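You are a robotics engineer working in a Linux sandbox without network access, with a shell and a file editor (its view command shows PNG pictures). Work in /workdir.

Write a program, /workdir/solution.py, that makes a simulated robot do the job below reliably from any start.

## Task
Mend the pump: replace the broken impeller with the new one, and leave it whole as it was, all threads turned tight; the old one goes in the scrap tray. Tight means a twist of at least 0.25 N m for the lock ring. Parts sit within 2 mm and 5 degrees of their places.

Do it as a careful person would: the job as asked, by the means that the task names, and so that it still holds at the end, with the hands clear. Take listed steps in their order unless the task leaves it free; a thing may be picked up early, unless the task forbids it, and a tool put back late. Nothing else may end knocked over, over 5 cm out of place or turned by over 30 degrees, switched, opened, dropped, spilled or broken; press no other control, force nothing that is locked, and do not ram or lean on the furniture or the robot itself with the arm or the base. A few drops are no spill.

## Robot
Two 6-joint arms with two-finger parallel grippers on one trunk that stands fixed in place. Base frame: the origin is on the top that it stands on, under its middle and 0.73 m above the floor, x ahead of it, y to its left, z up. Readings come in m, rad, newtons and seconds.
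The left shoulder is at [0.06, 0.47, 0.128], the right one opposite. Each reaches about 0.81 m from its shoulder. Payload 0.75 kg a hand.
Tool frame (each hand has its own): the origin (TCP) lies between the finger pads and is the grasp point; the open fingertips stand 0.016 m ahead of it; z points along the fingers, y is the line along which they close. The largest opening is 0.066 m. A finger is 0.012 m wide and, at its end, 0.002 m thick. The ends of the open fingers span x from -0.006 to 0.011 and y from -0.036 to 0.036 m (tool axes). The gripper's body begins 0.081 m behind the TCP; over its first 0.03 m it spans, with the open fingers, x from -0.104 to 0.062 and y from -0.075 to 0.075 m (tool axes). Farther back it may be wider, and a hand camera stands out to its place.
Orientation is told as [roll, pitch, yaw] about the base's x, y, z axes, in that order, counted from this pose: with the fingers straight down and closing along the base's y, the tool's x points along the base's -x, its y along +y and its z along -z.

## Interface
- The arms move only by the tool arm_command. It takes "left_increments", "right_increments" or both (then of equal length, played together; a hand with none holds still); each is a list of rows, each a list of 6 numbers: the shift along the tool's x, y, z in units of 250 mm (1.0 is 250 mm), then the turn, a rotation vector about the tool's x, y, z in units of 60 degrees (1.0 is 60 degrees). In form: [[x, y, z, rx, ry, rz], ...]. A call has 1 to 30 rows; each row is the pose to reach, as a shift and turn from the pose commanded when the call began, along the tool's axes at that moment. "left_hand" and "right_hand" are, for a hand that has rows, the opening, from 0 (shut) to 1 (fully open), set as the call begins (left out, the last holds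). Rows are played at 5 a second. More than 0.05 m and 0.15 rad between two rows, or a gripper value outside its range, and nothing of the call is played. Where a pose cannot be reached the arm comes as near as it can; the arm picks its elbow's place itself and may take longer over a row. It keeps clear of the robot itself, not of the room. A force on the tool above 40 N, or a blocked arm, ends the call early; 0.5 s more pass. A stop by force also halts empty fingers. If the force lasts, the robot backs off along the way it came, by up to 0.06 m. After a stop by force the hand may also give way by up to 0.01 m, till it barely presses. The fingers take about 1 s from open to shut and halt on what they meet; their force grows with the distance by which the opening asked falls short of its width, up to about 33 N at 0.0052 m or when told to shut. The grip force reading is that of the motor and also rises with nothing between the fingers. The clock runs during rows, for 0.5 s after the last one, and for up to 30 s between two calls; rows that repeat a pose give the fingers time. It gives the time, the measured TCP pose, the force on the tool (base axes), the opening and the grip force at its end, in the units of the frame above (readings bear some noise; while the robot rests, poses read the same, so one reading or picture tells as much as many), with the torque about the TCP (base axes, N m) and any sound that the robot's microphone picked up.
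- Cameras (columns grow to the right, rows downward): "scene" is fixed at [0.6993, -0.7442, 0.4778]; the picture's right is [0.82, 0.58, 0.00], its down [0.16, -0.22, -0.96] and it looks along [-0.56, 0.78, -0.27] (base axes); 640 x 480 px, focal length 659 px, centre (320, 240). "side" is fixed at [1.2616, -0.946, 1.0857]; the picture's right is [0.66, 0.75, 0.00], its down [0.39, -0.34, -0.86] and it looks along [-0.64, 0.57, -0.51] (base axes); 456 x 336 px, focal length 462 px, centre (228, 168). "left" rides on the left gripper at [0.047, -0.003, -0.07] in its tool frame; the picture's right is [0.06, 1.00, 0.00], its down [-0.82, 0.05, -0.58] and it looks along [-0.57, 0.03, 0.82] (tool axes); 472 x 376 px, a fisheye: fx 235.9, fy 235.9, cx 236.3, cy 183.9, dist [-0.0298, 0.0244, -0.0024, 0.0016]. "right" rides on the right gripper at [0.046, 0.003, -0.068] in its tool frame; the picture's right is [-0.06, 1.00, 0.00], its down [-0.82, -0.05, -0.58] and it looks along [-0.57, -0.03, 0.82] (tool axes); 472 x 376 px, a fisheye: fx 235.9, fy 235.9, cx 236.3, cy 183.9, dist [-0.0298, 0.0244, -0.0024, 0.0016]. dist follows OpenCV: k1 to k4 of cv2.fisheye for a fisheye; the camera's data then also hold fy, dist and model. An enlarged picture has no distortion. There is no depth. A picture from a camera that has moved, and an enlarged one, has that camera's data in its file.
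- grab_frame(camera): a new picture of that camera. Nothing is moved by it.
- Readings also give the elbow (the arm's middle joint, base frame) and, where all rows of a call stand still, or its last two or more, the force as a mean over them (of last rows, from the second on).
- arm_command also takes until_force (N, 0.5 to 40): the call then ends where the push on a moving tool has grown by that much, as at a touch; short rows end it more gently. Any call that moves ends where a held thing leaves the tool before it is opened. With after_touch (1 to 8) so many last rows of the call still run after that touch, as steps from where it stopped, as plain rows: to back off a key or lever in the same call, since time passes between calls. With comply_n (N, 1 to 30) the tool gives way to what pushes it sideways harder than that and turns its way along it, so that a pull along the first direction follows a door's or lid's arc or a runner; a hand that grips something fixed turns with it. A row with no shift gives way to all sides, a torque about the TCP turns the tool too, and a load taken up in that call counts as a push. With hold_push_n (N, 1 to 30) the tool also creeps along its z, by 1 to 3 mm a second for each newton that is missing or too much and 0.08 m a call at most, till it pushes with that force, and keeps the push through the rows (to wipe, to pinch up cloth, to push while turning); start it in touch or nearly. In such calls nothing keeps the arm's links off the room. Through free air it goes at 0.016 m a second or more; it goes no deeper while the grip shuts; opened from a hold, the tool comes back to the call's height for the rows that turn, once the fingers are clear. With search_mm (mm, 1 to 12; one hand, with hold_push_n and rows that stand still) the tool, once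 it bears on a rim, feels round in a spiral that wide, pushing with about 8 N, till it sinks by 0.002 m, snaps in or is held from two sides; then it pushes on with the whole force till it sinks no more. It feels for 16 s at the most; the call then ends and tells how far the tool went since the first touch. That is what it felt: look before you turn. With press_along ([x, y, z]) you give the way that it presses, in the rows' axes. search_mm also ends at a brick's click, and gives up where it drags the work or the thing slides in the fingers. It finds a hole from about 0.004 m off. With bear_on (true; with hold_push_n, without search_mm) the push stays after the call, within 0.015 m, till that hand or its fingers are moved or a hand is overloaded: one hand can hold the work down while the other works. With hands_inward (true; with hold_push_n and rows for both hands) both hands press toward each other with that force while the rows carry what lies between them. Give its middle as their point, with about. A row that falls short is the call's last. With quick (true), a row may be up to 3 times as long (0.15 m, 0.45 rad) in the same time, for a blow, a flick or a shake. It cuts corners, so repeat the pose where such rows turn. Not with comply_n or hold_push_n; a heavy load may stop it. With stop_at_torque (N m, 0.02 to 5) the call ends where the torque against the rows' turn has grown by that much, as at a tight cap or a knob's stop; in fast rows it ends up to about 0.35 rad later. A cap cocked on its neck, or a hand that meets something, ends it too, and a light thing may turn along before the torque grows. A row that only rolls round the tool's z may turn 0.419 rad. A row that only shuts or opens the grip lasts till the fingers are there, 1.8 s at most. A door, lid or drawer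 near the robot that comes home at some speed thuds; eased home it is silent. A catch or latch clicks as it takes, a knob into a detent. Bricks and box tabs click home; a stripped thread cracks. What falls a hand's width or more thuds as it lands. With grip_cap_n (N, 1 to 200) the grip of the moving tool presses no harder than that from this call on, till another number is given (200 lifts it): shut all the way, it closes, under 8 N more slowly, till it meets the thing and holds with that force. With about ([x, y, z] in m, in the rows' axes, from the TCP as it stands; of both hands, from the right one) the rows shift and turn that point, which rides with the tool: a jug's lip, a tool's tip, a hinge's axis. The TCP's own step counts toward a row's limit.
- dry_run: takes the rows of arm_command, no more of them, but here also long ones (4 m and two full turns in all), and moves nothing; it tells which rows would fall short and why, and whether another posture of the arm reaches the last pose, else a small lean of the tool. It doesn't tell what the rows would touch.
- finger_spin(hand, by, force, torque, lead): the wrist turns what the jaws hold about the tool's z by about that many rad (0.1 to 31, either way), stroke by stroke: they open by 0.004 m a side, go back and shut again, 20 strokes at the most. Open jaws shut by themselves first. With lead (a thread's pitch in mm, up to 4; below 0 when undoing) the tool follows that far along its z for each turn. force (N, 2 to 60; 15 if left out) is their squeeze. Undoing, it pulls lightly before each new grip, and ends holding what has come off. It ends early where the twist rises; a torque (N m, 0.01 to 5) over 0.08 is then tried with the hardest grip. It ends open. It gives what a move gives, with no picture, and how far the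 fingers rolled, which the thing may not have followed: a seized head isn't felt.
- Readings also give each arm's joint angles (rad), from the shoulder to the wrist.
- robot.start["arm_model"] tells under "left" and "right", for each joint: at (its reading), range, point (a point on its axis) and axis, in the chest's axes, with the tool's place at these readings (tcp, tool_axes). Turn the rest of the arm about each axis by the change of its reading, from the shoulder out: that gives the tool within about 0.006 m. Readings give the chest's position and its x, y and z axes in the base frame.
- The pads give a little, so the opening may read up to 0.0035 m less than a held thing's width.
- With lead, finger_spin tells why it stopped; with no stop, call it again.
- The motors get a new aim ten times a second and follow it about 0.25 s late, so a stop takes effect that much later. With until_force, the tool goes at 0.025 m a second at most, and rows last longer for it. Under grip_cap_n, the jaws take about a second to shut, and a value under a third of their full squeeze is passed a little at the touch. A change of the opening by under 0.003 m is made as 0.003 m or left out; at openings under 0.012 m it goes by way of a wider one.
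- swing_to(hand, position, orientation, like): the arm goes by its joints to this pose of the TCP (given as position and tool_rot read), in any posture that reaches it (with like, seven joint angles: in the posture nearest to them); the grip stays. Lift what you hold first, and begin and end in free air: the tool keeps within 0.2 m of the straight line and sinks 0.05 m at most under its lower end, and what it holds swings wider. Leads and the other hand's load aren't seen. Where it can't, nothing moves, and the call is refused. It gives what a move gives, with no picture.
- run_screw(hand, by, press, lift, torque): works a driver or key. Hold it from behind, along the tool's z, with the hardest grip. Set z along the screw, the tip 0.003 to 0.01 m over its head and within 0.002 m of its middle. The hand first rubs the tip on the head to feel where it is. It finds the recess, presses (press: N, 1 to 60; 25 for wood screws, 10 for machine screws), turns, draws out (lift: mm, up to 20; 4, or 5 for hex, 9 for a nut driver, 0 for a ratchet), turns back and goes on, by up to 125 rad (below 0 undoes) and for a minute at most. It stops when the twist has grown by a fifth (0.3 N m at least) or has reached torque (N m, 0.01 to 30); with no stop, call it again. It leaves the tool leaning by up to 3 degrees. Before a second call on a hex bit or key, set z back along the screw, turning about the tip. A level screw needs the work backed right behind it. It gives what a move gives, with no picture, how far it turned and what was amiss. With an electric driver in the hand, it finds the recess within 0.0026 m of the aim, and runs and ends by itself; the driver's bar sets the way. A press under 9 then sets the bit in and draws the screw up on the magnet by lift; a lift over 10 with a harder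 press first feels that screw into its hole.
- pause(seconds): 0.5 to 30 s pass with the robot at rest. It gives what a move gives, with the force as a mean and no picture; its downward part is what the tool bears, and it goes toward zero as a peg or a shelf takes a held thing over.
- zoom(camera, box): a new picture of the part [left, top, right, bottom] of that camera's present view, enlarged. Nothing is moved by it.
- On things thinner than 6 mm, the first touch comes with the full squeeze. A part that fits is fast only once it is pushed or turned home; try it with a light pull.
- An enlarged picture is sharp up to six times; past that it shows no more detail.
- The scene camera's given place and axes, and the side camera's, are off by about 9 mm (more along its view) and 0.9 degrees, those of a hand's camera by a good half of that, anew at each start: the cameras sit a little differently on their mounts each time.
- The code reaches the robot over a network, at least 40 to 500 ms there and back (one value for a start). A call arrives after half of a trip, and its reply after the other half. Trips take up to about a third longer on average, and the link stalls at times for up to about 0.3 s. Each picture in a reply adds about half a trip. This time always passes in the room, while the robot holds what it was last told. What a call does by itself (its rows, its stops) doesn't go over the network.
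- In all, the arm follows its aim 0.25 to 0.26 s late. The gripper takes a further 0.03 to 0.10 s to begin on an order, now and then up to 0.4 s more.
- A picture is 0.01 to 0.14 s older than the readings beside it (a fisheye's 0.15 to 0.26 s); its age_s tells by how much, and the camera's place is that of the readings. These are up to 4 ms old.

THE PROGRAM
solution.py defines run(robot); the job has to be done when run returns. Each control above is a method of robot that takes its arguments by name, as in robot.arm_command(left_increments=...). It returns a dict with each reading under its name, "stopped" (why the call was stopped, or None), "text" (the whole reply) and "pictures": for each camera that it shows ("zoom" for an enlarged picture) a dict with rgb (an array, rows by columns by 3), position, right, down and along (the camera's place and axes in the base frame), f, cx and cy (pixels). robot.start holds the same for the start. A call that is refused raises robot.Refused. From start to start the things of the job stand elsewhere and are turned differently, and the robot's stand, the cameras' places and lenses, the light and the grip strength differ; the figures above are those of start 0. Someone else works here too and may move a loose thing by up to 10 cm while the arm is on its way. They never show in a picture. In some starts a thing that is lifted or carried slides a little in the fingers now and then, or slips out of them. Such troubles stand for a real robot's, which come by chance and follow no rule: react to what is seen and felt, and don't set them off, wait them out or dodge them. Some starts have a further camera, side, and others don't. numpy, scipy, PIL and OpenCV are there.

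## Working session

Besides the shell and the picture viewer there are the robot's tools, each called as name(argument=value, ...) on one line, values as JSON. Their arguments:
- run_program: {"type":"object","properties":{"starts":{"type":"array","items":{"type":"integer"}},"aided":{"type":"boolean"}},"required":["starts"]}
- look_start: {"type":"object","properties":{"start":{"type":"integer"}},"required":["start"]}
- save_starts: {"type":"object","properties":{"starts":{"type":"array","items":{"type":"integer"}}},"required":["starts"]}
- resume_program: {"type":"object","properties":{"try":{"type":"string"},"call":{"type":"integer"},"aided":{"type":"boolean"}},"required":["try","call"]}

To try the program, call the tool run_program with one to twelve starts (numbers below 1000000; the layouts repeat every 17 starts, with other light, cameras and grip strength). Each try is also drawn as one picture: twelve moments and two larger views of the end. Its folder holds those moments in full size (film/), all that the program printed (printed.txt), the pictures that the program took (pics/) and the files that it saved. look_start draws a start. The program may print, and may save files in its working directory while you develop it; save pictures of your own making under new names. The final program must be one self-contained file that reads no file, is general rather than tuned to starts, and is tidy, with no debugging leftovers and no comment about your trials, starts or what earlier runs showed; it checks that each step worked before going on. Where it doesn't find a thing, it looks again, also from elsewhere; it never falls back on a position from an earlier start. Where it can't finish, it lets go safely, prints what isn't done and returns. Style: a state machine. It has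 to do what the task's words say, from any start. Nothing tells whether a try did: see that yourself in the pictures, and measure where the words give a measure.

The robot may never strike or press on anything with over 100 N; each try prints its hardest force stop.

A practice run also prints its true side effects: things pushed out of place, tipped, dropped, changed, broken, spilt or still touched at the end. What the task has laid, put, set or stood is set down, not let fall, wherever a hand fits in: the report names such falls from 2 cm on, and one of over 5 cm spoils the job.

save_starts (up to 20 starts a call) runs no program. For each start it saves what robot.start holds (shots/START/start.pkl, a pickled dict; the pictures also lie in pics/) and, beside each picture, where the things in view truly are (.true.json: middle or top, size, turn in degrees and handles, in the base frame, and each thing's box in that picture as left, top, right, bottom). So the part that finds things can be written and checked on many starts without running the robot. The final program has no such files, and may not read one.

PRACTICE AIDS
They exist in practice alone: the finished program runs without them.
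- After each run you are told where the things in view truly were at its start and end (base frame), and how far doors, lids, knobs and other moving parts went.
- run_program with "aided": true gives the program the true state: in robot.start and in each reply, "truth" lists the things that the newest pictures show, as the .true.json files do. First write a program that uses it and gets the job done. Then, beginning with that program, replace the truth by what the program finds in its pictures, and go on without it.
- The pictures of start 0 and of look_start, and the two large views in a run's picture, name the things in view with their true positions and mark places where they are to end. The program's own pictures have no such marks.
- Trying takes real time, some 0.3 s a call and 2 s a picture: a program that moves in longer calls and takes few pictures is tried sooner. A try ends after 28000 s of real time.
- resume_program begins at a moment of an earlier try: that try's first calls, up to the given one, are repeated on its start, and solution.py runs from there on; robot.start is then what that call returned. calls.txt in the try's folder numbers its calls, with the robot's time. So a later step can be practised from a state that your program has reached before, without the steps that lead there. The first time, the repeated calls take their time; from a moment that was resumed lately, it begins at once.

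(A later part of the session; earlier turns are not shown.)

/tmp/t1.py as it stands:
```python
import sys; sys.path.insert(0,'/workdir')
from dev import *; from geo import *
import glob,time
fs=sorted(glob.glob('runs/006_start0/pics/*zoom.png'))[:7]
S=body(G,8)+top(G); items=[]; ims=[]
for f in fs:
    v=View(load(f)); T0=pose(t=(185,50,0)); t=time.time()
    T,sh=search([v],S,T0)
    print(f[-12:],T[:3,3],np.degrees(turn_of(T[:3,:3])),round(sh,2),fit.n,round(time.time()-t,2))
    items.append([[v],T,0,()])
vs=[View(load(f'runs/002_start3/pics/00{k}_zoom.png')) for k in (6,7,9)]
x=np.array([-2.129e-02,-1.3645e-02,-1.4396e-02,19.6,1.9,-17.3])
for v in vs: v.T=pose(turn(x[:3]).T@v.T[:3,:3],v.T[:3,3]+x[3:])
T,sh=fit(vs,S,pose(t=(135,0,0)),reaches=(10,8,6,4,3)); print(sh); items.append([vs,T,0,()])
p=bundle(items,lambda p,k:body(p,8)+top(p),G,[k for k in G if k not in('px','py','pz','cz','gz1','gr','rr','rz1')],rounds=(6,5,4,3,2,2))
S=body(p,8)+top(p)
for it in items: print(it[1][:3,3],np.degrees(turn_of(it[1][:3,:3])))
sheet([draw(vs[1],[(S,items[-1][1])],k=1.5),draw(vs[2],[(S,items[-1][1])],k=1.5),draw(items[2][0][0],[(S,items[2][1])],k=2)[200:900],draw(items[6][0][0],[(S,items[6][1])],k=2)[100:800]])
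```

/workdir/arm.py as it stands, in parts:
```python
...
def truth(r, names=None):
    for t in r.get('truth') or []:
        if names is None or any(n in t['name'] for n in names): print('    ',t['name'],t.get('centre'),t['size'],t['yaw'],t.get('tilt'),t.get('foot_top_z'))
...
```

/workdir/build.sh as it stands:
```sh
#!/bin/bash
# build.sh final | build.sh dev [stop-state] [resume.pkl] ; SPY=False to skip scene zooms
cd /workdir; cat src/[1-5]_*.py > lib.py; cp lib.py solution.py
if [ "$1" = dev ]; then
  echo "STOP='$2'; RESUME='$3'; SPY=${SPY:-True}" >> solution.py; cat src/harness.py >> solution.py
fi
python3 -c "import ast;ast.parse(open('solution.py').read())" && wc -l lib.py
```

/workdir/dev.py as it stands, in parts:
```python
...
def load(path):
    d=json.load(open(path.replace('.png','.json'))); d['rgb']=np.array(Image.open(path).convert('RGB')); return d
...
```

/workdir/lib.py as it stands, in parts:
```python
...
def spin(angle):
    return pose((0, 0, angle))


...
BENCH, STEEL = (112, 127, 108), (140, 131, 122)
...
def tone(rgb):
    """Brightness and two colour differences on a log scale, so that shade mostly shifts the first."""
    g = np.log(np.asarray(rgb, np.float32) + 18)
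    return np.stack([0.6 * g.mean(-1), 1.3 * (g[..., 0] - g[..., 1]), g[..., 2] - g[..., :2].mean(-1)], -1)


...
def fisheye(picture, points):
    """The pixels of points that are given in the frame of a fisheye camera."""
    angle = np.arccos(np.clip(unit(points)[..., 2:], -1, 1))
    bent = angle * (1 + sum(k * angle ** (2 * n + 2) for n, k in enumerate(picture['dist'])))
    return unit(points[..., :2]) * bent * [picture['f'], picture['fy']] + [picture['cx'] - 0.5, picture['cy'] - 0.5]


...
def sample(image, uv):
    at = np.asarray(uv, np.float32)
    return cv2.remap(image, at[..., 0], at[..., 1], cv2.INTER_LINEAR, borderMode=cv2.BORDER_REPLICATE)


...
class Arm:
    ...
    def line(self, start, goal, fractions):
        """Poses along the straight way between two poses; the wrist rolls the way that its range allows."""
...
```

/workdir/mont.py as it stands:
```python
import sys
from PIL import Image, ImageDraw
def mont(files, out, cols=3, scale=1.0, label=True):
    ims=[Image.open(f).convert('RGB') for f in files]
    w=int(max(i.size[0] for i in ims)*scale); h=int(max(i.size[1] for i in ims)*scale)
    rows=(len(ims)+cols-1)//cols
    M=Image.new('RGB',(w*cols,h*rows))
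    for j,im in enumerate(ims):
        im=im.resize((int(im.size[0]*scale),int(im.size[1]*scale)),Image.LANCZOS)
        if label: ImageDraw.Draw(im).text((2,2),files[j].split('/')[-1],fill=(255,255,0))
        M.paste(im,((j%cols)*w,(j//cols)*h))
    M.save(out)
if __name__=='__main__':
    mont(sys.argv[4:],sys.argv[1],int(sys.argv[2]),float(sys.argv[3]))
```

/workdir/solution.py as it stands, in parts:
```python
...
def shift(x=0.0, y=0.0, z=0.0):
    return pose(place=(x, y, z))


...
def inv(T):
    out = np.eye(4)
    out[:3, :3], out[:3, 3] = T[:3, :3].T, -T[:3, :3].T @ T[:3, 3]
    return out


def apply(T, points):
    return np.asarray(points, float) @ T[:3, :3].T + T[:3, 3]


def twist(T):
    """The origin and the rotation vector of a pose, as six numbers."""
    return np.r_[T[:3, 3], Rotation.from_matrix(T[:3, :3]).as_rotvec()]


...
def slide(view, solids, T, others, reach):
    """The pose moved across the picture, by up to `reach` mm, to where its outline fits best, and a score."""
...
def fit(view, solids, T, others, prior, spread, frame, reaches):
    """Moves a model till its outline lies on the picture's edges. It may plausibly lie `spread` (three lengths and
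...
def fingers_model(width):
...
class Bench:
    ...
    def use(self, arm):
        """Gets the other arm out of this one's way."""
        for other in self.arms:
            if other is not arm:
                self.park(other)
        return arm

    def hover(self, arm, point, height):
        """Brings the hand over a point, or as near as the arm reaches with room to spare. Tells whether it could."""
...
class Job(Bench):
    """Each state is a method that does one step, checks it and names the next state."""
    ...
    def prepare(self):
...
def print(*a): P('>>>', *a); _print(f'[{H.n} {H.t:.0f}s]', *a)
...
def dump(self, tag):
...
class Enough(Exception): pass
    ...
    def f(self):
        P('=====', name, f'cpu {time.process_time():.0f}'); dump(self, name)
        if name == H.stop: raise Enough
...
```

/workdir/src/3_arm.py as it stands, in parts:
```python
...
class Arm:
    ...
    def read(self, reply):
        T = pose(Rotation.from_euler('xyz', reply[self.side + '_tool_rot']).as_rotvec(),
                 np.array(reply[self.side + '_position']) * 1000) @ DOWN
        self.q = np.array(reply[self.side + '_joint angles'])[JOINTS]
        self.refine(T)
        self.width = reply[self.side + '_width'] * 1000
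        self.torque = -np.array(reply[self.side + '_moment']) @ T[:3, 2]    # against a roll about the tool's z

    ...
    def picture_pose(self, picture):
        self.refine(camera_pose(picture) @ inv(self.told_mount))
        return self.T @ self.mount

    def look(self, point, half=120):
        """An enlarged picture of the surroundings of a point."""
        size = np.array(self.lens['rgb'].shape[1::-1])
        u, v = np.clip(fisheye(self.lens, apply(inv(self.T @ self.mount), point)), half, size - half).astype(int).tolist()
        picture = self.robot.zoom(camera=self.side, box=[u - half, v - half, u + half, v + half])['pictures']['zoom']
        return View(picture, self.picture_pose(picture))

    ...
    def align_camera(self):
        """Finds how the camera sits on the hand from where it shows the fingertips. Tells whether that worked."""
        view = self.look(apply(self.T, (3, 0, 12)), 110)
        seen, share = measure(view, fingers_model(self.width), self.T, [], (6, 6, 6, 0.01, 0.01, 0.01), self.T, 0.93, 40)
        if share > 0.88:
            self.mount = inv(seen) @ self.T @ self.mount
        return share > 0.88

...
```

```bash
cd /workdir && python3 mont.py /tmp/a.jpg 3 1 runs/030_start25/m0003_1_align_camera.jpg runs/030_start25/pics/003_zoom.png runs/030_start25/pics/000_left.png runs/030_start33/pics/032_left.png runs/030_start33/pics/034_left.png runs/030_start33/pics/039_left.png
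```

```text
Traceback (most recent call last):
  File "/workdir/mont.py", line 14, in <module>
    mont(sys.argv[4:],sys.argv[1],int(sys.argv[2]),float(sys.argv[3]))
    ~~~~^^^^^^^^^^^^^^^^^^^^^^^^^^^^^^^^^^^^^^^^^^^^^^^^^^^^^^^^^^^^^^
  File "/workdir/mont.py", line 4, in mont
    ims=[Image.open(f).convert('RGB') for f in files]
         ~~~~~~~~~~^^^
FileNotFoundError: [Errno 2] No such file or directory: 'runs/030_start25/pics/003_zoom.png'
```

View /tmp/a.jpg

```text
The path /tmp/a.jpg does not exist. Please provide a valid path.
```

```bash
cd /workdir && ls runs/030_start25/pics | grep png | head -8; python3 mont.py /tmp/a.jpg 3 1 runs/030_start25/m0003_1_align_camera.jpg runs/030_start25/m0006_2_align_camera.jpg runs/030_start25/pics/000_left.png runs/030_start33/pics/032_left.png runs/030_start33/pics/034_left.png runs/030_start33/pics/039_left.png
```

```text
000_left.png
000_right.png
000_scene.png
000_side.png
004_zoom.png
007_zoom.png
011_zoom.png
015_zoom.png
```

View /tmp/a.jpg

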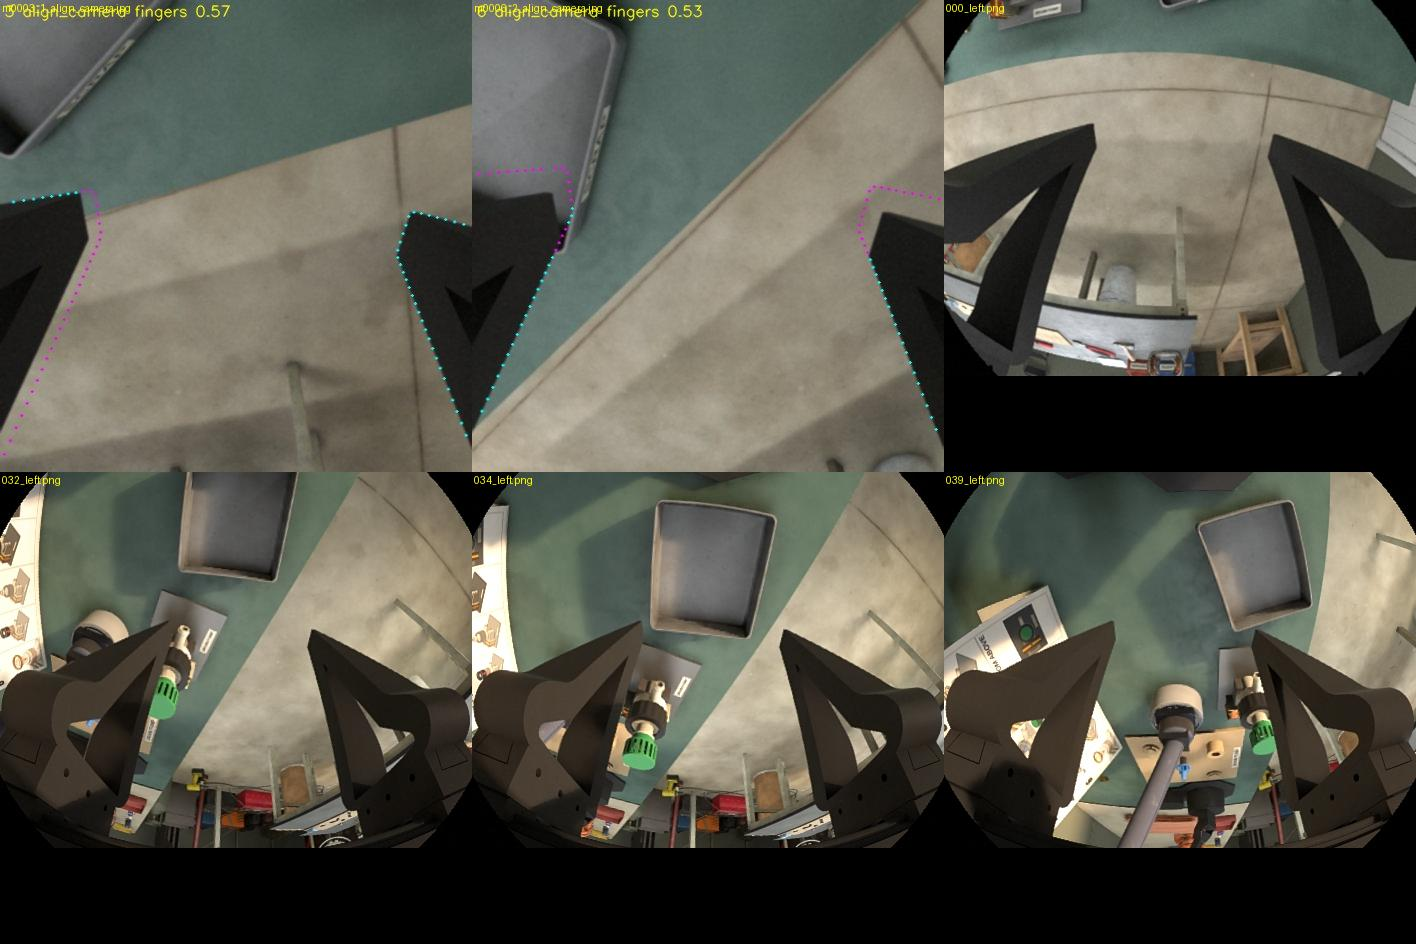

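save_starts(starts=[100,101,102,103,104,105,106,107,108,109,110,111,112,113,114,115,116,117,118,119])

```text
shots/100: start.pkl, pics/000_scene.true.json, pics/000_right.true.json, pics/000_left.true.json, pics/000_side.true.json
shots/101: start.pkl, pics/000_scene.true.json, pics/000_right.true.json, pics/000_left.true.json, pics/000_side.true.json
shots/102: start.pkl, pics/000_scene.true.json, pics/000_right.true.json, pics/000_left.true.json, pics/000_side.true.json
shots/103: start.pkl, pics/000_scene.true.json, pics/000_right.true.json, pics/000_left.true.json, pics/000_side.true.json
shots/104: start.pkl, pics/000_scene.true.json, pics/000_right.true.json, pics/000_left.true.json, pics/000_side.true.json
shots/105: start.pkl, pics/000_scene.true.json, pics/000_right.true.json, pics/000_left.true.json, pics/000_side.true.json
shots/106: start.pkl, pics/000_scene.true.json, pics/000_right.true.json, pics/000_left.true.json, pics/000_side.true.json
shots/107: start.pkl, pics/000_scene.true.json, pics/000_right.true.json, pics/000_left.true.json, pics/000_side.true.json
shots/108: start.pkl, pics/000_scene.true.json, pics/000_right.true.json, pics/000_left.true.json, pics/000_side.true.json
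shots/109: start.pkl, pics/000_scene.true.json, pics/000_right.true.json, pics/000_left.true.json, pics/000_side.true.json
shots/110: start.pkl, pics/000_scene.true.json, pics/000_right.true.json, pics/000_left.true.json, pics/000_side.true.json
shots/111: start.pkl, pics/000_scene.true.json, pics/000_right.true.json, pics/000_left.true.json, pics/000_side.true.json
shots/112: start.pkl, pics/000_scene.true.json, pics/000_right.true.json, pics/000_left.true.json, pics/000_side.true.json
shots/113: start.pkl, pics/000_scene.true.json, pics/000_right.true.json, pics/000_left.true.json, pics/000_side.true.json
shots/114: start.pkl, pics/000_scene.true.json, pics/000_right.true.json, pics/000_left.true.json, pics/000_side.true.json
shots/115: start.pkl, pics/000_scene.true.json, pics/000_right.true.json, pics/000_left.true.json, pics/000_side.true.json
shots/116: start.pkl, pics/000_scene.true.json, pics/000_right.true.json, pics/000_left.true.json, pics/000_side.true.json
shots/117: start.pkl, pics/000_scene.true.json, pics/000_right.true.json, pics/000_left.true.json, pics/000_side.true.json
shots/118: start.pkl, pics/000_scene.true.json, pics/000_right.true.json, pics/000_left.true.json, pics/000_side.true.json
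shots/119: start.pkl, pics/000_scene.true.json, pics/000_right.true.json, pics/000_left.true.json, pics/000_side.true.json
```

save_starts(starts=[120,121,122,123,124,125,126,127,128,129,130,131,132,133,134,135,136,137,138,139])

```text
shots/120: start.pkl, pics/000_scene.true.json, pics/000_right.true.json, pics/000_left.true.json, pics/000_side.true.json
shots/121: start.pkl, pics/000_scene.true.json, pics/000_right.true.json, pics/000_left.true.json, pics/000_side.true.json
shots/122: start.pkl, pics/000_scene.true.json, pics/000_right.true.json, pics/000_left.true.json, pics/000_side.true.json
shots/123: start.pkl, pics/000_scene.true.json, pics/000_right.true.json, pics/000_left.true.json, pics/000_side.true.json
shots/124: start.pkl, pics/000_scene.true.json, pics/000_right.true.json, pics/000_left.true.json, pics/000_side.true.json
shots/125: start.pkl, pics/000_scene.true.json, pics/000_right.true.json, pics/000_left.true.json, pics/000_side.true.json
shots/126: start.pkl, pics/000_scene.true.json, pics/000_right.true.json, pics/000_left.true.json, pics/000_side.true.json
shots/127: start.pkl, pics/000_scene.true.json, pics/000_right.true.json, pics/000_left.true.json, pics/000_side.true.json
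shots/128: start.pkl, pics/000_scene.true.json, pics/000_right.true.json, pics/000_left.true.json, pics/000_side.true.json
shots/129: start.pkl, pics/000_scene.true.json, pics/000_right.true.json, pics/000_left.true.json, pics/000_side.true.json
shots/130: start.pkl, pics/000_scene.true.json, pics/000_right.true.json, pics/000_left.true.json, pics/000_side.true.json
shots/131: start.pkl, pics/000_scene.true.json, pics/000_right.true.json, pics/000_left.true.json, pics/000_side.true.json
shots/132: start.pkl, pics/000_scene.true.json, pics/000_right.true.json, pics/000_left.true.json, pics/000_side.true.json
shots/133: start.pkl, pics/000_scene.true.json, pics/000_right.true.json, pics/000_left.true.json, pics/000_side.true.json
shots/134: start.pkl, pics/000_scene.true.json, pics/000_right.true.json, pics/000_left.true.json, pics/000_side.true.json
shots/135: start.pkl, pics/000_scene.true.json, pics/000_right.true.json, pics/000_left.true.json, pics/000_side.true.json
shots/136: start.pkl, pics/000_scene.true.json, pics/000_right.true.json, pics/000_left.true.json, pics/000_side.true.json
shots/137: start.pkl, pics/000_scene.true.json, pics/000_right.true.json, pics/000_left.true.json, pics/000_side.true.json
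shots/138: start.pkl, pics/000_scene.true.json, pics/000_right.true.json, pics/000_left.true.json, pics/000_side.true.json
shots/139: start.pkl, pics/000_scene.true.json, pics/000_right.true.json, pics/000_left.true.json, pics/000_side.true.json
```

```bash
cd /workdir; ls shots | wc -l; ls shots/100 shots/100/pics; cat t1.py; cat mont.py; python3 mont.py /tmp/a.jpg 8 0.36 $(for i in $(seq 100 139); do ls shots/$i/pics/*scene.png; done)
```

```text
57
shots/100:
pics
start.pkl

shots/100/pics:
000_left.json
000_left.png
000_left.true.json
000_right.json
000_right.png
000_right.true.json
000_scene.json
000_scene.png
000_scene.true.json
000_side.json
000_side.png
000_side.true.json
from lib import *
import pickle,time
np.set_printoptions(suppress=True,precision=2,linewidth=200)
f=lambda Ts:[(*T[:2,3].astype(int).tolist(),int(np.degrees(heading(T)))) for T in Ts[:3]]
for k in (1,3,5,8,12,15):
    L=pickle.load(open(f'runs/023_start{k}/log.pkl','rb'))['log']
    for l in L:
        if l['tag'] in('survey','wide'):
            t=time.time()
            w=Wide(l['pic'],camera_pose(l['pic']),moved(fingers_model(66),l['tool']))
            print(k,l['arm'],l['tag'],*[f"| {n} {f(w.patches(*p))}" for n,p in (('G',(GREEN,(22,),145)),('T',(STEEL,(80,65),30)),('B',(BLUE,(16,),35)),('P',(STEEL,(55,75),6)))],round(time.time()-t,1))
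    print('   ',{n:((np.array(t['centre'][:2])*1000).round().tolist(),t['yaw']) for n,t in l['truth'].items() if n in('pump body','scrap tray','new impeller')})
import sys
from PIL import Image, ImageDraw
def mont(files, out, cols=3, scale=1.0, label=True):
    ims=[Image.open(f).convert('RGB') for f in files]
    w=int(max(i.size[0] for i in ims)*scale); h=int(max(i.size[1] for i in ims)*scale)
    rows=(len(ims)+cols-1)//cols
    M=Image.new('RGB',(w*cols,h*rows))
    for j,im in enumerate(ims):
        im=im.resize((int(im.size[0]*scale),int(im.size[1]*scale)),Image.LANCZOS)
        if label: ImageDraw.Draw(im).text((2,2),files[j].split('/')[-1],fill=(255,255,0))
        M.paste(im,((j%cols)*w,(j//cols)*h))
    M.save(out)
if __name__=='__main__':
    mont(sys.argv[4:],sys.argv[1],int(sys.argv[2]),float(sys.argv[3]))
```

View /tmp/a.jpg

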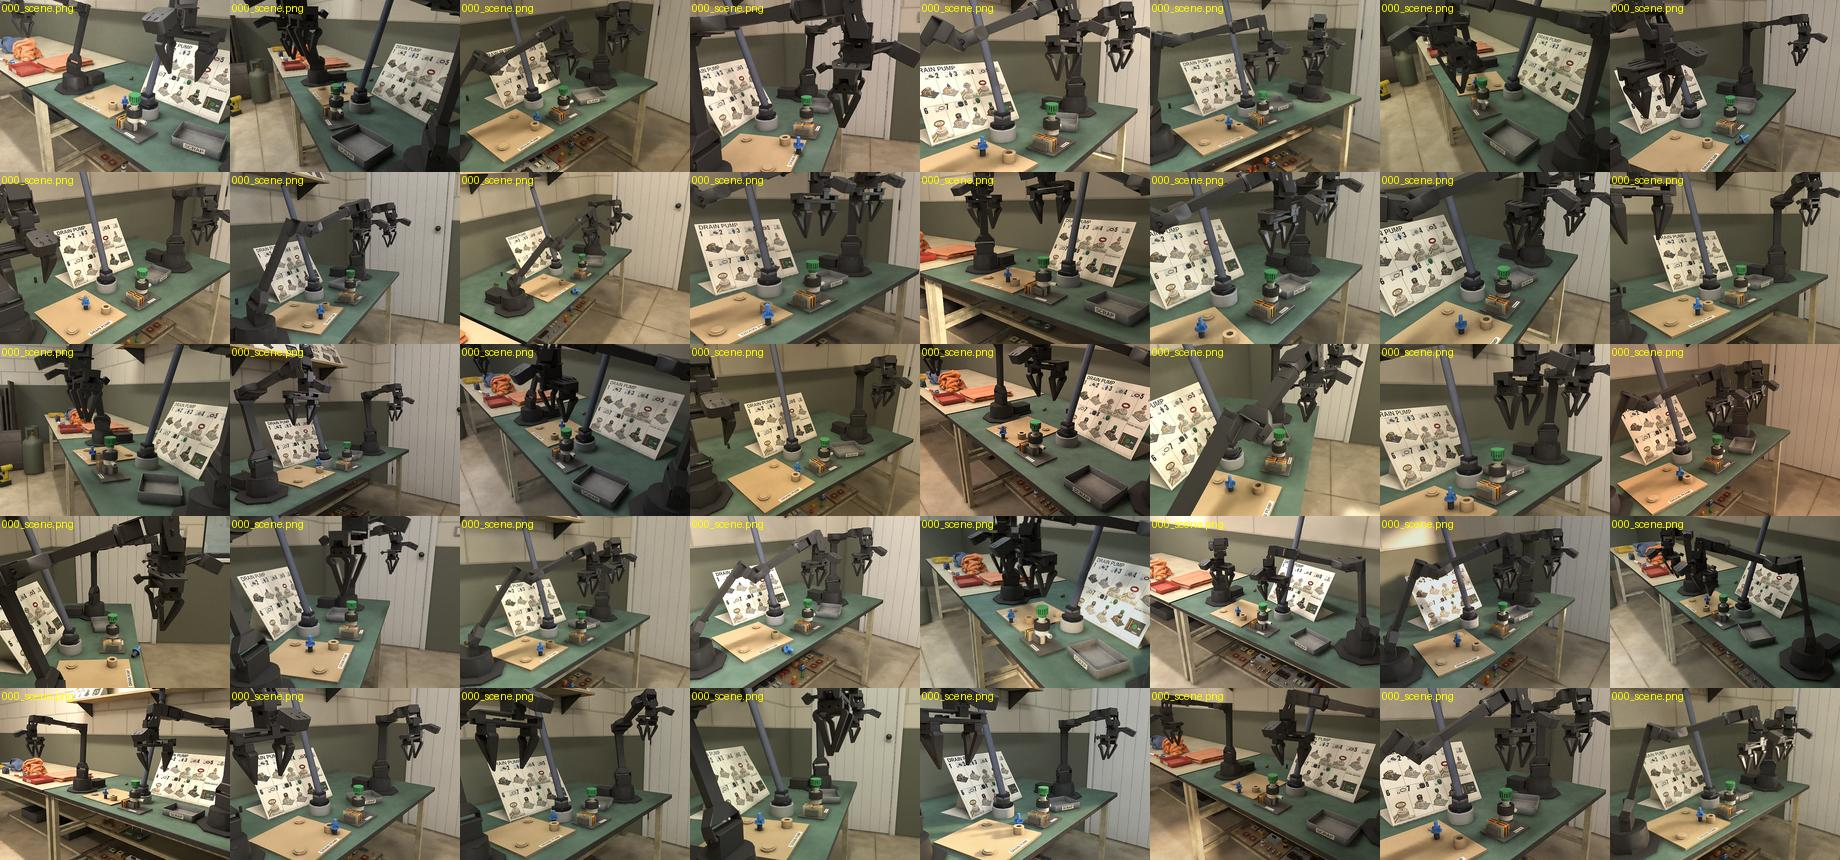

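```bash
cd /workdir && python3 - <<'E'
s=open('src/3_arm.py').read()
old=s[s.index("        view = self.look(apply(self.T, (3, 0, 12)), 110)"):s.index("        if share > 0.88:")]
new="""        view, fingers = self.look(apply(self.T, (3, 0, 12))), fingers_model(self.width)
        guesses = sorted((slide(view, fingers, shift(*depth * view.T[:3, 2]) @ self.T, [], 14) for depth in range(-30, 31, 4)),
                         key=lambda guess: -guess[1])
        seen, share = max((fit(view, fingers, T, [], self.T, (9, 9, 9, 0.01, 0.01, 0.01), self.T, (12, 8, 5, 3, 2))
                           for T, _ in guesses[:4]), key=lambda f: f[1])
"""
s=s.replace(old,new)
open('src/3_arm.py','w').write(s)
E
./build.sh final
cat >> solution.py <<'E'

import pickle
def run(robot):
    job = Job(robot); log = []; truth = {}
    def grab(arm, tag):
        r = robot.grab_frame(camera=arm.side); p = r['pictures'][arm.side]
        for t in r.get('truth') or []:
            if 'centre' in t: truth[t['name']] = t
        log.append(dict(tag=tag, arm=arm.side, pic=p, T=arm.picture_pose(p), tool=arm.T, width=arm.width))
    try:
        job.prepare()
        print([twist(a.mount @ inv(a.told_mount))[:3].round(1) for a in job.arms])
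        L, R = job.arms
        for arm, pts in ((L, [(150, 330), (170, 200), (200, 90)]), (R, [(170, -200), (150, -100)])):
            job.use(arm)
            for p in pts:
                job.hover(arm, np.array(p), 250); grab(arm, p)
    except Trouble as e: print(e)
    pickle.dump(dict(log=log, truth=truth), open('wide.pkl', 'wb'))
E
```

```text
1462 lib.py
```

run_program(starts=[25,33,101,104,106,114,118,120,123,128,130,132], aided=true)

```text
start 25: the program ran to its end; ended at 27 s after 15 calls; force stops 0; side effects: none; picture: runs/033_start25/film.png
truly, at the start (base frame, m): new impeller middle [0.274, -0.194, 0.018], turned 88.0 degrees; pump cover middle [0.185, 0.05, 0.105], turned 90.0 degrees; slip ring middle [0.185, 0.05, 0.09], turned 90.0 degrees; lock ring middle [0.185, 0.05, 0.082], turned 90.0 degrees; inlet strainer middle [0.185, 0.05, 0.133], turned 90.0 degrees; scrap tray top [0.158, 0.288, 0.004], turned 112.0 degrees; pump body middle [0.185, 0.05, 0.038], turned 90.0 degrees; scrap tray middle [0.158, 0.288, 0.018], turned 112.0 degrees; pump parts board middle [0.071, -0.214, 0.019], turned 84.0 degrees
truly, at the end (base frame, m): new impeller middle [0.274, -0.194, 0.018], turned 88.0 degrees; pump cover middle [0.185, 0.05, 0.105], turned 90.0 degrees; lock ring middle [0.185, 0.05, 0.082], turned 90.0 degrees; inlet strainer middle [0.185, 0.05, 0.133], turned 90.0 degrees; scrap tray top [0.158, 0.288, 0.004], turned 112.0 degrees; pump parts board middle [0.071, -0.214, 0.019], turned 84.0 degrees; pump body middle [0.185, 0.05, 0.038], turned 90.0 degrees; scrap tray middle [0.158, 0.288, 0.018], turned 112.0 degrees; pump leaflet middle [-0.214, 0.032, 0.133], turned 89.0 degrees
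[array([-10.3,  -1.1,   9.2]), array([ 9.2, -1.7, -7.5])]

start 33: the program ran to its end; ended at 24 s after 15 calls; force stops 0; side effects: none; picture: runs/033_start33/film.png
truly, at the start (base frame, m): new impeller middle [0.0, -0.201, 0.041], turned 146.0 degrees; pump cover middle [0.135, 0.05, 0.105], turned 90.0 degrees; lock ring middle [0.135, 0.05, 0.082], turned 90.0 degrees; inlet strainer middle [0.135, 0.05, 0.133], turned 90.0 degrees; scrap tray top [0.135, 0.265, 0.004], turned 108.0 degrees; scrap tray middle [0.135, 0.265, 0.018], turned 108.0 degrees
truly, at the end (base frame, m): new impeller middle [0.0, -0.201, 0.041], turned 146.0 degrees; pump cover middle [0.135, 0.05, 0.105], turned 90.0 degrees; lock ring middle [0.135, 0.05, 0.082], turned 90.0 degrees; inlet strainer middle [0.135, 0.05, 0.133], turned 90.0 degrees; scrap tray top [0.135, 0.265, 0.004], turned 108.0 degrees; pump body middle [0.135, 0.05, 0.038], turned 90.0 degrees; pump parts board middle [0.012, -0.229, 0.019], turned 92.0 degrees; scrap tray middle [0.135, 0.265, 0.018], turned 108.0 degrees
[array([ 9.7, -3.6, -7.9]), array([-6.2, -0.7,  4. ])]

start 101: the program ran to its end; ended at 29 s after 16 calls; force stops 0; side effects: none; picture: runs/033_start101/film.png
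truly, at the start (base frame, m): new impeller middle [0.0, -0.201, 0.041], turned 146.0 degrees; pump cover middle [0.135, 0.05, 0.105], turned 90.0 degrees; slip ring middle [0.135, 0.05, 0.09], turned 90.0 degrees; lock ring middle [0.135, 0.05, 0.082], turned 90.0 degrees; inlet strainer middle [0.135, 0.05, 0.133], turned 90.0 degrees; scrap tray top [0.135, 0.265, 0.004], turned 108.0 degrees; pump body middle [0.135, 0.05, 0.038], turned 90.0 degrees; scrap tray middle [0.135, 0.265, 0.018], turned 108.0 degrees; pump parts board middle [0.012, -0.229, 0.019], turned 92.0 degrees
truly, at the end (base frame, m): new impeller middle [0.0, -0.201, 0.041], turned 146.0 degrees; pump cover middle [0.135, 0.05, 0.105], turned 90.0 degrees; lock ring middle [0.135, 0.05, 0.082], turned 90.0 degrees; inlet strainer middle [0.135, 0.05, 0.133], turned 90.0 degrees; scrap tray top [0.135, 0.265, 0.004], turned 108.0 degrees; pump body middle [0.135, 0.05, 0.038], turned 90.0 degrees; pump parts board middle [0.012, -0.229, 0.019], turned 92.0 degrees; scrap tray middle [0.135, 0.265, 0.018], turned 108.0 degrees
[array([-7.3,  1.4,  1. ]), array([ 5.1, -1.4, -1.5])]

start 104: the program ran to its end; ended at 28 s after 15 calls; force stops 0; side effects: none; picture: runs/033_start104/film.png
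truly, at the start (base frame, m): new impeller middle [0.066, -0.156, 0.041], turned 103.0 degrees; pump cover middle [0.185, 0.05, 0.105], turned 90.0 degrees; slip ring middle [0.185, 0.05, 0.09], turned 90.0 degrees; lock ring middle [0.185, 0.05, 0.082], turned 90.0 degrees; inlet strainer middle [0.185, 0.05, 0.133], turned 90.0 degrees; scrap tray top [0.111, 0.255, 0.004], turned 114.0 degrees; pump body middle [0.185, 0.05, 0.038], turned 90.0 degrees; scrap tray middle [0.111, 0.255, 0.018], turned 114.0 degrees; pump parts board middle [0.08, -0.209, 0.019], turned 86.0 degrees
truly, at the end (base frame, m): new impeller middle [0.066, -0.156, 0.041], turned 103.0 degrees; pump cover middle [0.185, 0.05, 0.105], turned 90.0 degrees; lock ring middle [0.185, 0.05, 0.082], turned 90.0 degrees; inlet strainer middle [0.185, 0.05, 0.133], turned 90.0 degrees; scrap tray top [0.111, 0.255, 0.004], turned 114.0 degrees; pump parts board middle [0.08, -0.209, 0.019], turned 86.0 degrees; pump body middle [0.185, 0.05, 0.038], turned 90.0 degrees; scrap tray middle [0.111, 0.255, 0.018], turned 114.0 degrees; pump leaflet middle [-0.212, 0.011, 0.133], turned 85.0 degrees
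[array([0.2, 0.6, 5.8]), array([-6.7, -4.9,  7.4])]

start 106: the program ran to its end; ended at 27 s after 15 calls; force stops 0; side effects: none; picture: runs/033_start106/film.png
truly, at the start (base frame, m): new impeller middle [0.141, -0.158, 0.041], turned -161.0 degrees; pump cover middle [0.185, 0.05, 0.105], turned 90.0 degrees; slip ring middle [0.185, 0.05, 0.09], turned 90.0 degrees; lock ring middle [0.185, 0.05, 0.082], turned 90.0 degrees; inlet strainer middle [0.185, 0.05, 0.133], turned 90.0 degrees; scrap tray top [0.184, 0.298, 0.004], turned 108.0 degrees; pump body middle [0.185, 0.05, 0.038], turned 90.0 degrees; scrap tray middle [0.184, 0.298, 0.018], turned 108.0 degrees; pump parts board middle [0.097, -0.222, 0.019], turned 81.0 degrees
truly, at the end (base frame, m): new impeller middle [0.141, -0.158, 0.041], turned -161.0 degrees; pump cover middle [0.185, 0.05, 0.105], turned 90.0 degrees; lock ring middle [0.185, 0.05, 0.082], turned 90.0 degrees; inlet strainer middle [0.185, 0.05, 0.133], turned 90.0 degrees; scrap tray top [0.184, 0.298, 0.004], turned 108.0 degrees; pump parts board middle [0.097, -0.222, 0.019], turned 81.0 degrees; pump body middle [0.185, 0.05, 0.038], turned 90.0 degrees; scrap tray middle [0.184, 0.298, 0.018], turned 108.0 degrees; pump leaflet middle [-0.213, 0.051, 0.133], turned 95.0 degrees
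[array([-0.9,  2. ,  1.5]), array([-4.1,  1.6,  4.3])]

start 114: the program ran to its end; ended at 29 s after 15 calls; force stops 0; side effects: none; picture: runs/033_start114/film.png
truly, at the start (base frame, m): new impeller middle [0.106, -0.208, 0.041], turned -41.0 degrees; pump cover middle [0.135, 0.0, 0.105], turned 90.0 degrees; slip ring middle [0.135, 0.0, 0.09], turned 90.0 degrees; lock ring middle [0.135, 0.0, 0.082], turned 90.0 degrees; inlet strainer middle [0.135, 0.0, 0.133], turned 90.0 degrees; scrap tray top [0.09, 0.206, 0.004], turned 72.0 degrees; pump body middle [0.135, 0.0, 0.038], turned 90.0 degrees; scrap tray middle [0.09, 0.206, 0.018], turned 72.0 degrees; pump parts board middle [0.084, -0.224, 0.019], turned 91.0 degrees
truly, at the end (base frame, m): new impeller middle [0.106, -0.208, 0.041], turned -41.0 degrees; pump cover middle [0.135, 0.0, 0.105], turned 90.0 degrees; lock ring middle [0.135, 0.0, 0.082], turned 90.0 degrees; inlet strainer middle [0.135, 0.0, 0.133], turned 90.0 degrees; scrap tray top [0.09, 0.206, 0.004], turned 72.0 degrees; pump body middle [0.135, 0.0, 0.038], turned 90.0 degrees; pump parts board middle [0.084, -0.224, 0.019], turned 91.0 degrees; scrap tray middle [0.09, 0.206, 0.018], turned 72.0 degrees; pump leaflet middle [-0.231, -0.043, 0.133], turned 88.0 degrees
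[array([-0.8, -8.1, -3.9]), array([ 3.1, -1.1,  3.6])]

start 118: the program ran to its end; ended at 29 s after 15 calls; force stops 0; side effects: none; picture: runs/033_start118/film.png
truly, at the start (base frame, m): new impeller middle [0.0, -0.201, 0.041], turned 146.0 degrees; pump cover middle [0.135, 0.05, 0.105], turned 90.0 degrees; slip ring middle [0.135, 0.05, 0.09], turned 90.0 degrees; lock ring middle [0.135, 0.05, 0.082], turned 90.0 degrees; inlet strainer middle [0.135, 0.05, 0.133], turned 90.0 degrees; scrap tray top [0.135, 0.265, 0.004], turned 108.0 degrees; scrap tray middle [0.135, 0.265, 0.018], turned 108.0 degrees; pump body middle [0.135, 0.05, 0.038], turned 90.0 degrees
truly, at the end (base frame, m): new impeller middle [0.0, -0.201, 0.041], turned 146.0 degrees; pump cover middle [0.135, 0.05, 0.105], turned 90.0 degrees; lock ring middle [0.135, 0.05, 0.082], turned 90.0 degrees; inlet strainer middle [0.135, 0.05, 0.133], turned 90.0 degrees; scrap tray top [0.135, 0.265, 0.004], turned 108.0 degrees; pump body middle [0.135, 0.05, 0.038], turned 90.0 degrees; pump parts board middle [0.012, -0.229, 0.019], turned 92.0 degrees; scrap tray middle [0.135, 0.265, 0.018], turned 108.0 degrees
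[array([-4.8,  3. ,  4.7]), array([-5.1, -3.4, 14.3])]

start 120: the program ran to its end; ended at 28 s after 15 calls; force stops 0; side effects: none; picture: runs/033_start120/film.png
truly, at the start (base frame, m): new impeller middle [0.213, -0.203, 0.041], turned -171.0 degrees; pump cover middle [0.185, 0.0, 0.105], turned 90.0 degrees; lock ring middle [0.185, 0.0, 0.082], turned 90.0 degrees; inlet strainer middle [0.185, 0.0, 0.133], turned 90.0 degrees; scrap tray top [0.175, 0.294, 0.004], turned 90.0 degrees; pump body middle [0.185, 0.0, 0.038], turned 90.0 degrees; scrap tray middle [0.175, 0.294, 0.018], turned 90.0 degrees
truly, at the end (base frame, m): new impeller middle [0.213, -0.203, 0.041], turned -171.0 degrees; pump cover middle [0.185, 0.0, 0.105], turned 90.0 degrees; lock ring middle [0.185, 0.0, 0.082], turned 90.0 degrees; inlet strainer middle [0.185, 0.0, 0.133], turned 90.0 degrees; scrap tray top [0.175, 0.294, 0.004], turned 90.0 degrees; pump body middle [0.185, 0.0, 0.038], turned 90.0 degrees; pump parts board middle [0.078, -0.234, 0.019], turned 92.0 degrees; scrap tray middle [0.175, 0.294, 0.018], turned 90.0 degrees; pump leaflet middle [-0.201, 0.069, 0.133], turned 86.0 degrees
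[array([ 2.9,  1.4, -6.1]), array([ 1.3, -2.5, -3. ])]

start 123: the program ran to its end; ended at 27 s after 15 calls; force stops 0; side effects: none; picture: runs/033_start123/film.png
truly, at the start (base frame, m): new impeller middle [0.141, -0.158, 0.041], turned -161.0 degrees; pump cover middle [0.185, 0.05, 0.105], turned 90.0 degrees; lock ring middle [0.185, 0.05, 0.082], turned 90.0 degrees; inlet strainer middle [0.185, 0.05, 0.133], turned 90.0 degrees; scrap tray top [0.184, 0.298, 0.004], turned 108.0 degrees; pump body middle [0.185, 0.05, 0.038], turned 90.0 degrees; scrap tray middle [0.184, 0.298, 0.018], turned 108.0 degrees; pump parts board middle [0.097, -0.222, 0.019], turned 81.0 degrees
truly, at the end (base frame, m): new impeller middle [0.141, -0.158, 0.041], turned -161.0 degrees; pump cover middle [0.185, 0.05, 0.105], turned 90.0 degrees; lock ring middle [0.185, 0.05, 0.082], turned 90.0 degrees; inlet strainer middle [0.185, 0.05, 0.133], turned 90.0 degrees; scrap tray top [0.184, 0.298, 0.004], turned 108.0 degrees; pump parts board middle [0.097, -0.222, 0.019], turned 81.0 degrees; pump body middle [0.185, 0.05, 0.038], turned 90.0 degrees; scrap tray middle [0.184, 0.298, 0.018], turned 108.0 degrees; pump leaflet middle [-0.213, 0.051, 0.133], turned 95.0 degrees
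[array([ 3. ,  2.8, -2.5]), array([7.2, 1.1, 1.1])]

start 128: the program ran to its end; ended at 31 s after 15 calls; force stops 0; side effects: none; picture: runs/033_start128/film.png
truly, at the start (base frame, m): new impeller middle [0.21, -0.165, 0.041], turned -73.0 degrees; pump cover middle [0.185, 0.05, 0.105], turned 90.0 degrees; lock ring middle [0.185, 0.05, 0.082], turned 90.0 degrees; inlet strainer middle [0.185, 0.05, 0.133], turned 90.0 degrees; scrap tray top [0.089, 0.238, 0.004], turned 85.0 degrees; pump body middle [0.185, 0.05, 0.038], turned 90.0 degrees; scrap tray middle [0.089, 0.238, 0.018], turned 85.0 degrees; pump parts board middle [0.074, -0.201, 0.019], turned 91.0 degrees
truly, at the end (base frame, m): new impeller middle [0.21, -0.165, 0.041], turned -73.0 degrees; pump cover middle [0.185, 0.05, 0.105], turned 90.0 degrees; lock ring middle [0.185, 0.05, 0.082], turned 90.0 degrees; inlet strainer middle [0.185, 0.05, 0.133], turned 90.0 degrees; scrap tray top [0.089, 0.238, 0.004], turned 85.0 degrees; pump parts board middle [0.074, -0.201, 0.019], turned 91.0 degrees; pump body middle [0.185, 0.05, 0.038], turned 90.0 degrees; scrap tray middle [0.089, 0.238, 0.018], turned 85.0 degrees; pump leaflet middle [-0.205, 0.05, 0.133], turned 87.0 degrees
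[array([-7.3,  2.4,  7.2]), array([-10.4,  -2.7,   3.8])]

start 130: the program ran to its end; ended at 26 s after 15 calls; force stops 0; side effects: none; picture: runs/033_start130/film.png
truly, at the start (base frame, m): new impeller middle [0.12, -0.201, 0.041], turned -89.0 degrees; pump cover middle [0.185, 0.05, 0.105], turned 90.0 degrees; slip ring middle [0.185, 0.05, 0.09], turned 90.0 degrees; lock ring middle [0.185, 0.05, 0.082], turned 90.0 degrees; inlet strainer middle [0.185, 0.05, 0.133], turned 90.0 degrees; scrap tray top [0.14, 0.237, 0.004], turned 79.0 degrees; pump body middle [0.185, 0.05, 0.038], turned 90.0 degrees; scrap tray middle [0.14, 0.237, 0.018], turned 79.0 degrees; pump parts board middle [0.112, -0.225, 0.019], turned 74.0 degrees
truly, at the end (base frame, m): new impeller middle [0.12, -0.201, 0.041], turned -89.0 degrees; pump cover middle [0.185, 0.05, 0.105], turned 90.0 degrees; lock ring middle [0.185, 0.05, 0.082], turned 90.0 degrees; inlet strainer middle [0.185, 0.05, 0.133], turned 90.0 degrees; scrap tray top [0.14, 0.237, 0.004], turned 79.0 degrees; pump parts board middle [0.112, -0.225, 0.019], turned 74.0 degrees; pump body middle [0.185, 0.05, 0.038], turned 90.0 degrees; scrap tray middle [0.14, 0.237, 0.018], turned 79.0 degrees; pump leaflet middle [-0.212, 0.034, 0.133], turned 91.0 degrees
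[array([-2. , -0.9, -2.7]), array([-0.3,  2.3,  2.8])]

start 132: the program ran to its end; ended at 27 s after 15 calls; force stops 0; side effects: none; picture: runs/033_start132/film.png
truly, at the start (base frame, m): new impeller middle [0.123, -0.18, 0.041], turned -160.0 degrees; pump cover middle [0.135, 0.05, 0.105], turned 90.0 degrees; lock ring middle [0.135, 0.05, 0.082], turned 90.0 degrees; inlet strainer middle [0.135, 0.05, 0.133], turned 90.0 degrees; scrap tray top [0.047, 0.278, 0.004], turned 89.0 degrees; scrap tray middle [0.047, 0.278, 0.018], turned 89.0 degrees; pump body middle [0.135, 0.05, 0.038], turned 90.0 degrees
truly, at the end (base frame, m): new impeller middle [0.123, -0.18, 0.041], turned -160.0 degrees; pump cover middle [0.135, 0.05, 0.105], turned 90.0 degrees; lock ring middle [0.135, 0.05, 0.082], turned 90.0 degrees; inlet strainer middle [0.135, 0.05, 0.133], turned 90.0 degrees; scrap tray top [0.047, 0.278, 0.004], turned 89.0 degrees; pump body middle [0.135, 0.05, 0.038], turned 90.0 degrees; pump parts board middle [0.043, -0.2, 0.019], turned 89.0 degrees; scrap tray middle [0.047, 0.278, 0.018], turned 89.0 degrees
[array([ 4.1, -5.2, -3.7]), array([ 2.3, -0.1, -4. ])]
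```

```bash
cd /workdir && cat > t3.py <<'E'
from lib import *
import pickle,glob
from PIL import Image
np.set_printoptions(suppress=True,precision=2,linewidth=200)
tiles=[];pics=[]
for f in sorted(glob.glob('runs/033_*/wide.pkl')):
    D=pickle.load(open(f,'rb')); t=D['truth']['scrap tray']; S=shift(*np.array(t['centre'][:2])*1000)@spin(np.radians(t['yaw']))
    l=D['log'][1]; p=l['pic']; pics.append(p['rgb'])
    tn=tone(cv2.GaussianBlur(p['rgb'].astype(np.float32),(0,0),1.0))
    def at(P): return sample(tn,fisheye(p,apply(inv(l['T']),apply(S,P)))[None])[0]
    g=np.array([(x,y,30) for x in range(-65,66,4) for y in range(-50,51,4)])
    tr=at(g); be=at(np.array([(x,y,0) for x in range(105,170,4) for y in range(-60,61,4)]))
    im=np.full((300,300,3),255,np.uint8); cv2.line(im,(150,0),(150,300),(200,200,200)); cv2.line(im,(0,150),(300,150),(200,200,200))
    for a,c in ((tr,(255,0,0)),(be,(0,150,0))):
        for q in a: cv2.circle(im,(int(150+q[1]*300),int(150-q[2]*300)),1,c)
    for c in (BENCH,STEEL): q=tone(c); cv2.circle(im,(int(150+q[1]*300),int(150-q[2]*300)),4,(0,0,255))
    cv2.putText(im,f[9:-9],(3,14),0,.5,(0,0,0)); tiles.append(im)
    print(f[9:-9],np.median(tr,0),np.median(be,0),np.median(tr,0)-np.median(be,0))
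A=np.vstack([np.hstack(tiles[i:i+6]) for i in (0,6)])
B=np.vstack([np.hstack([cv2.resize(p,(300,239)) for p in pics[i:i+6]]) for i in (0,6)])
Image.fromarray(np.vstack([A,B])).save('/tmp/a.jpg',quality=90)
E
python3 t3.py
```

```text
start101 [ 2.96  0.03 -0.03] [ 2.94  0.03 -0.03] [ 0.01 -0.    0.  ]
start104 [ 2.94  0.06 -0.11] [ 2.89  0.06 -0.11] [ 0.05 -0.   -0.  ]
start106 [ 2.92 -0.03 -0.06] [ 2.89 -0.03 -0.06] [ 0.03  0.   -0.  ]
start114 [ 2.96 -0.   -0.03] [ 2.71 -0.2  -0.03] [0.25 0.19 0.  ]
start118 [ 2.8   0.02 -0.02] [ 2.75  0.02 -0.02] [ 0.05 -0.    0.  ]
start120 [ 2.91  0.05 -0.07] [ 2.83  0.02 -0.05] [ 0.08  0.03 -0.02]
start123 [ 2.85  0.11 -0.13] [ 2.78  0.11 -0.12] [ 0.08  0.   -0.01]
start128 [ 2.99  0.05 -0.06] [ 2.85 -0.01 -0.09] [0.14 0.07 0.03]
start130 [ 2.92  0.08 -0.07] [ 2.9  -0.08 -0.14] [0.03 0.16 0.07]
start132 [ 3.19  0.05 -0.11] [ 2.93  0.04 -0.11] [0.26 0.01 0.  ]
start25 [ 2.88 -0.02  0.  ] [ 2.86 -0.02  0.  ] [0.02 0.   0.  ]
start33 [ 2.86  0.01 -0.02] [ 2.73  0.   -0.01] [ 0.13  0.01 -0.01]
```

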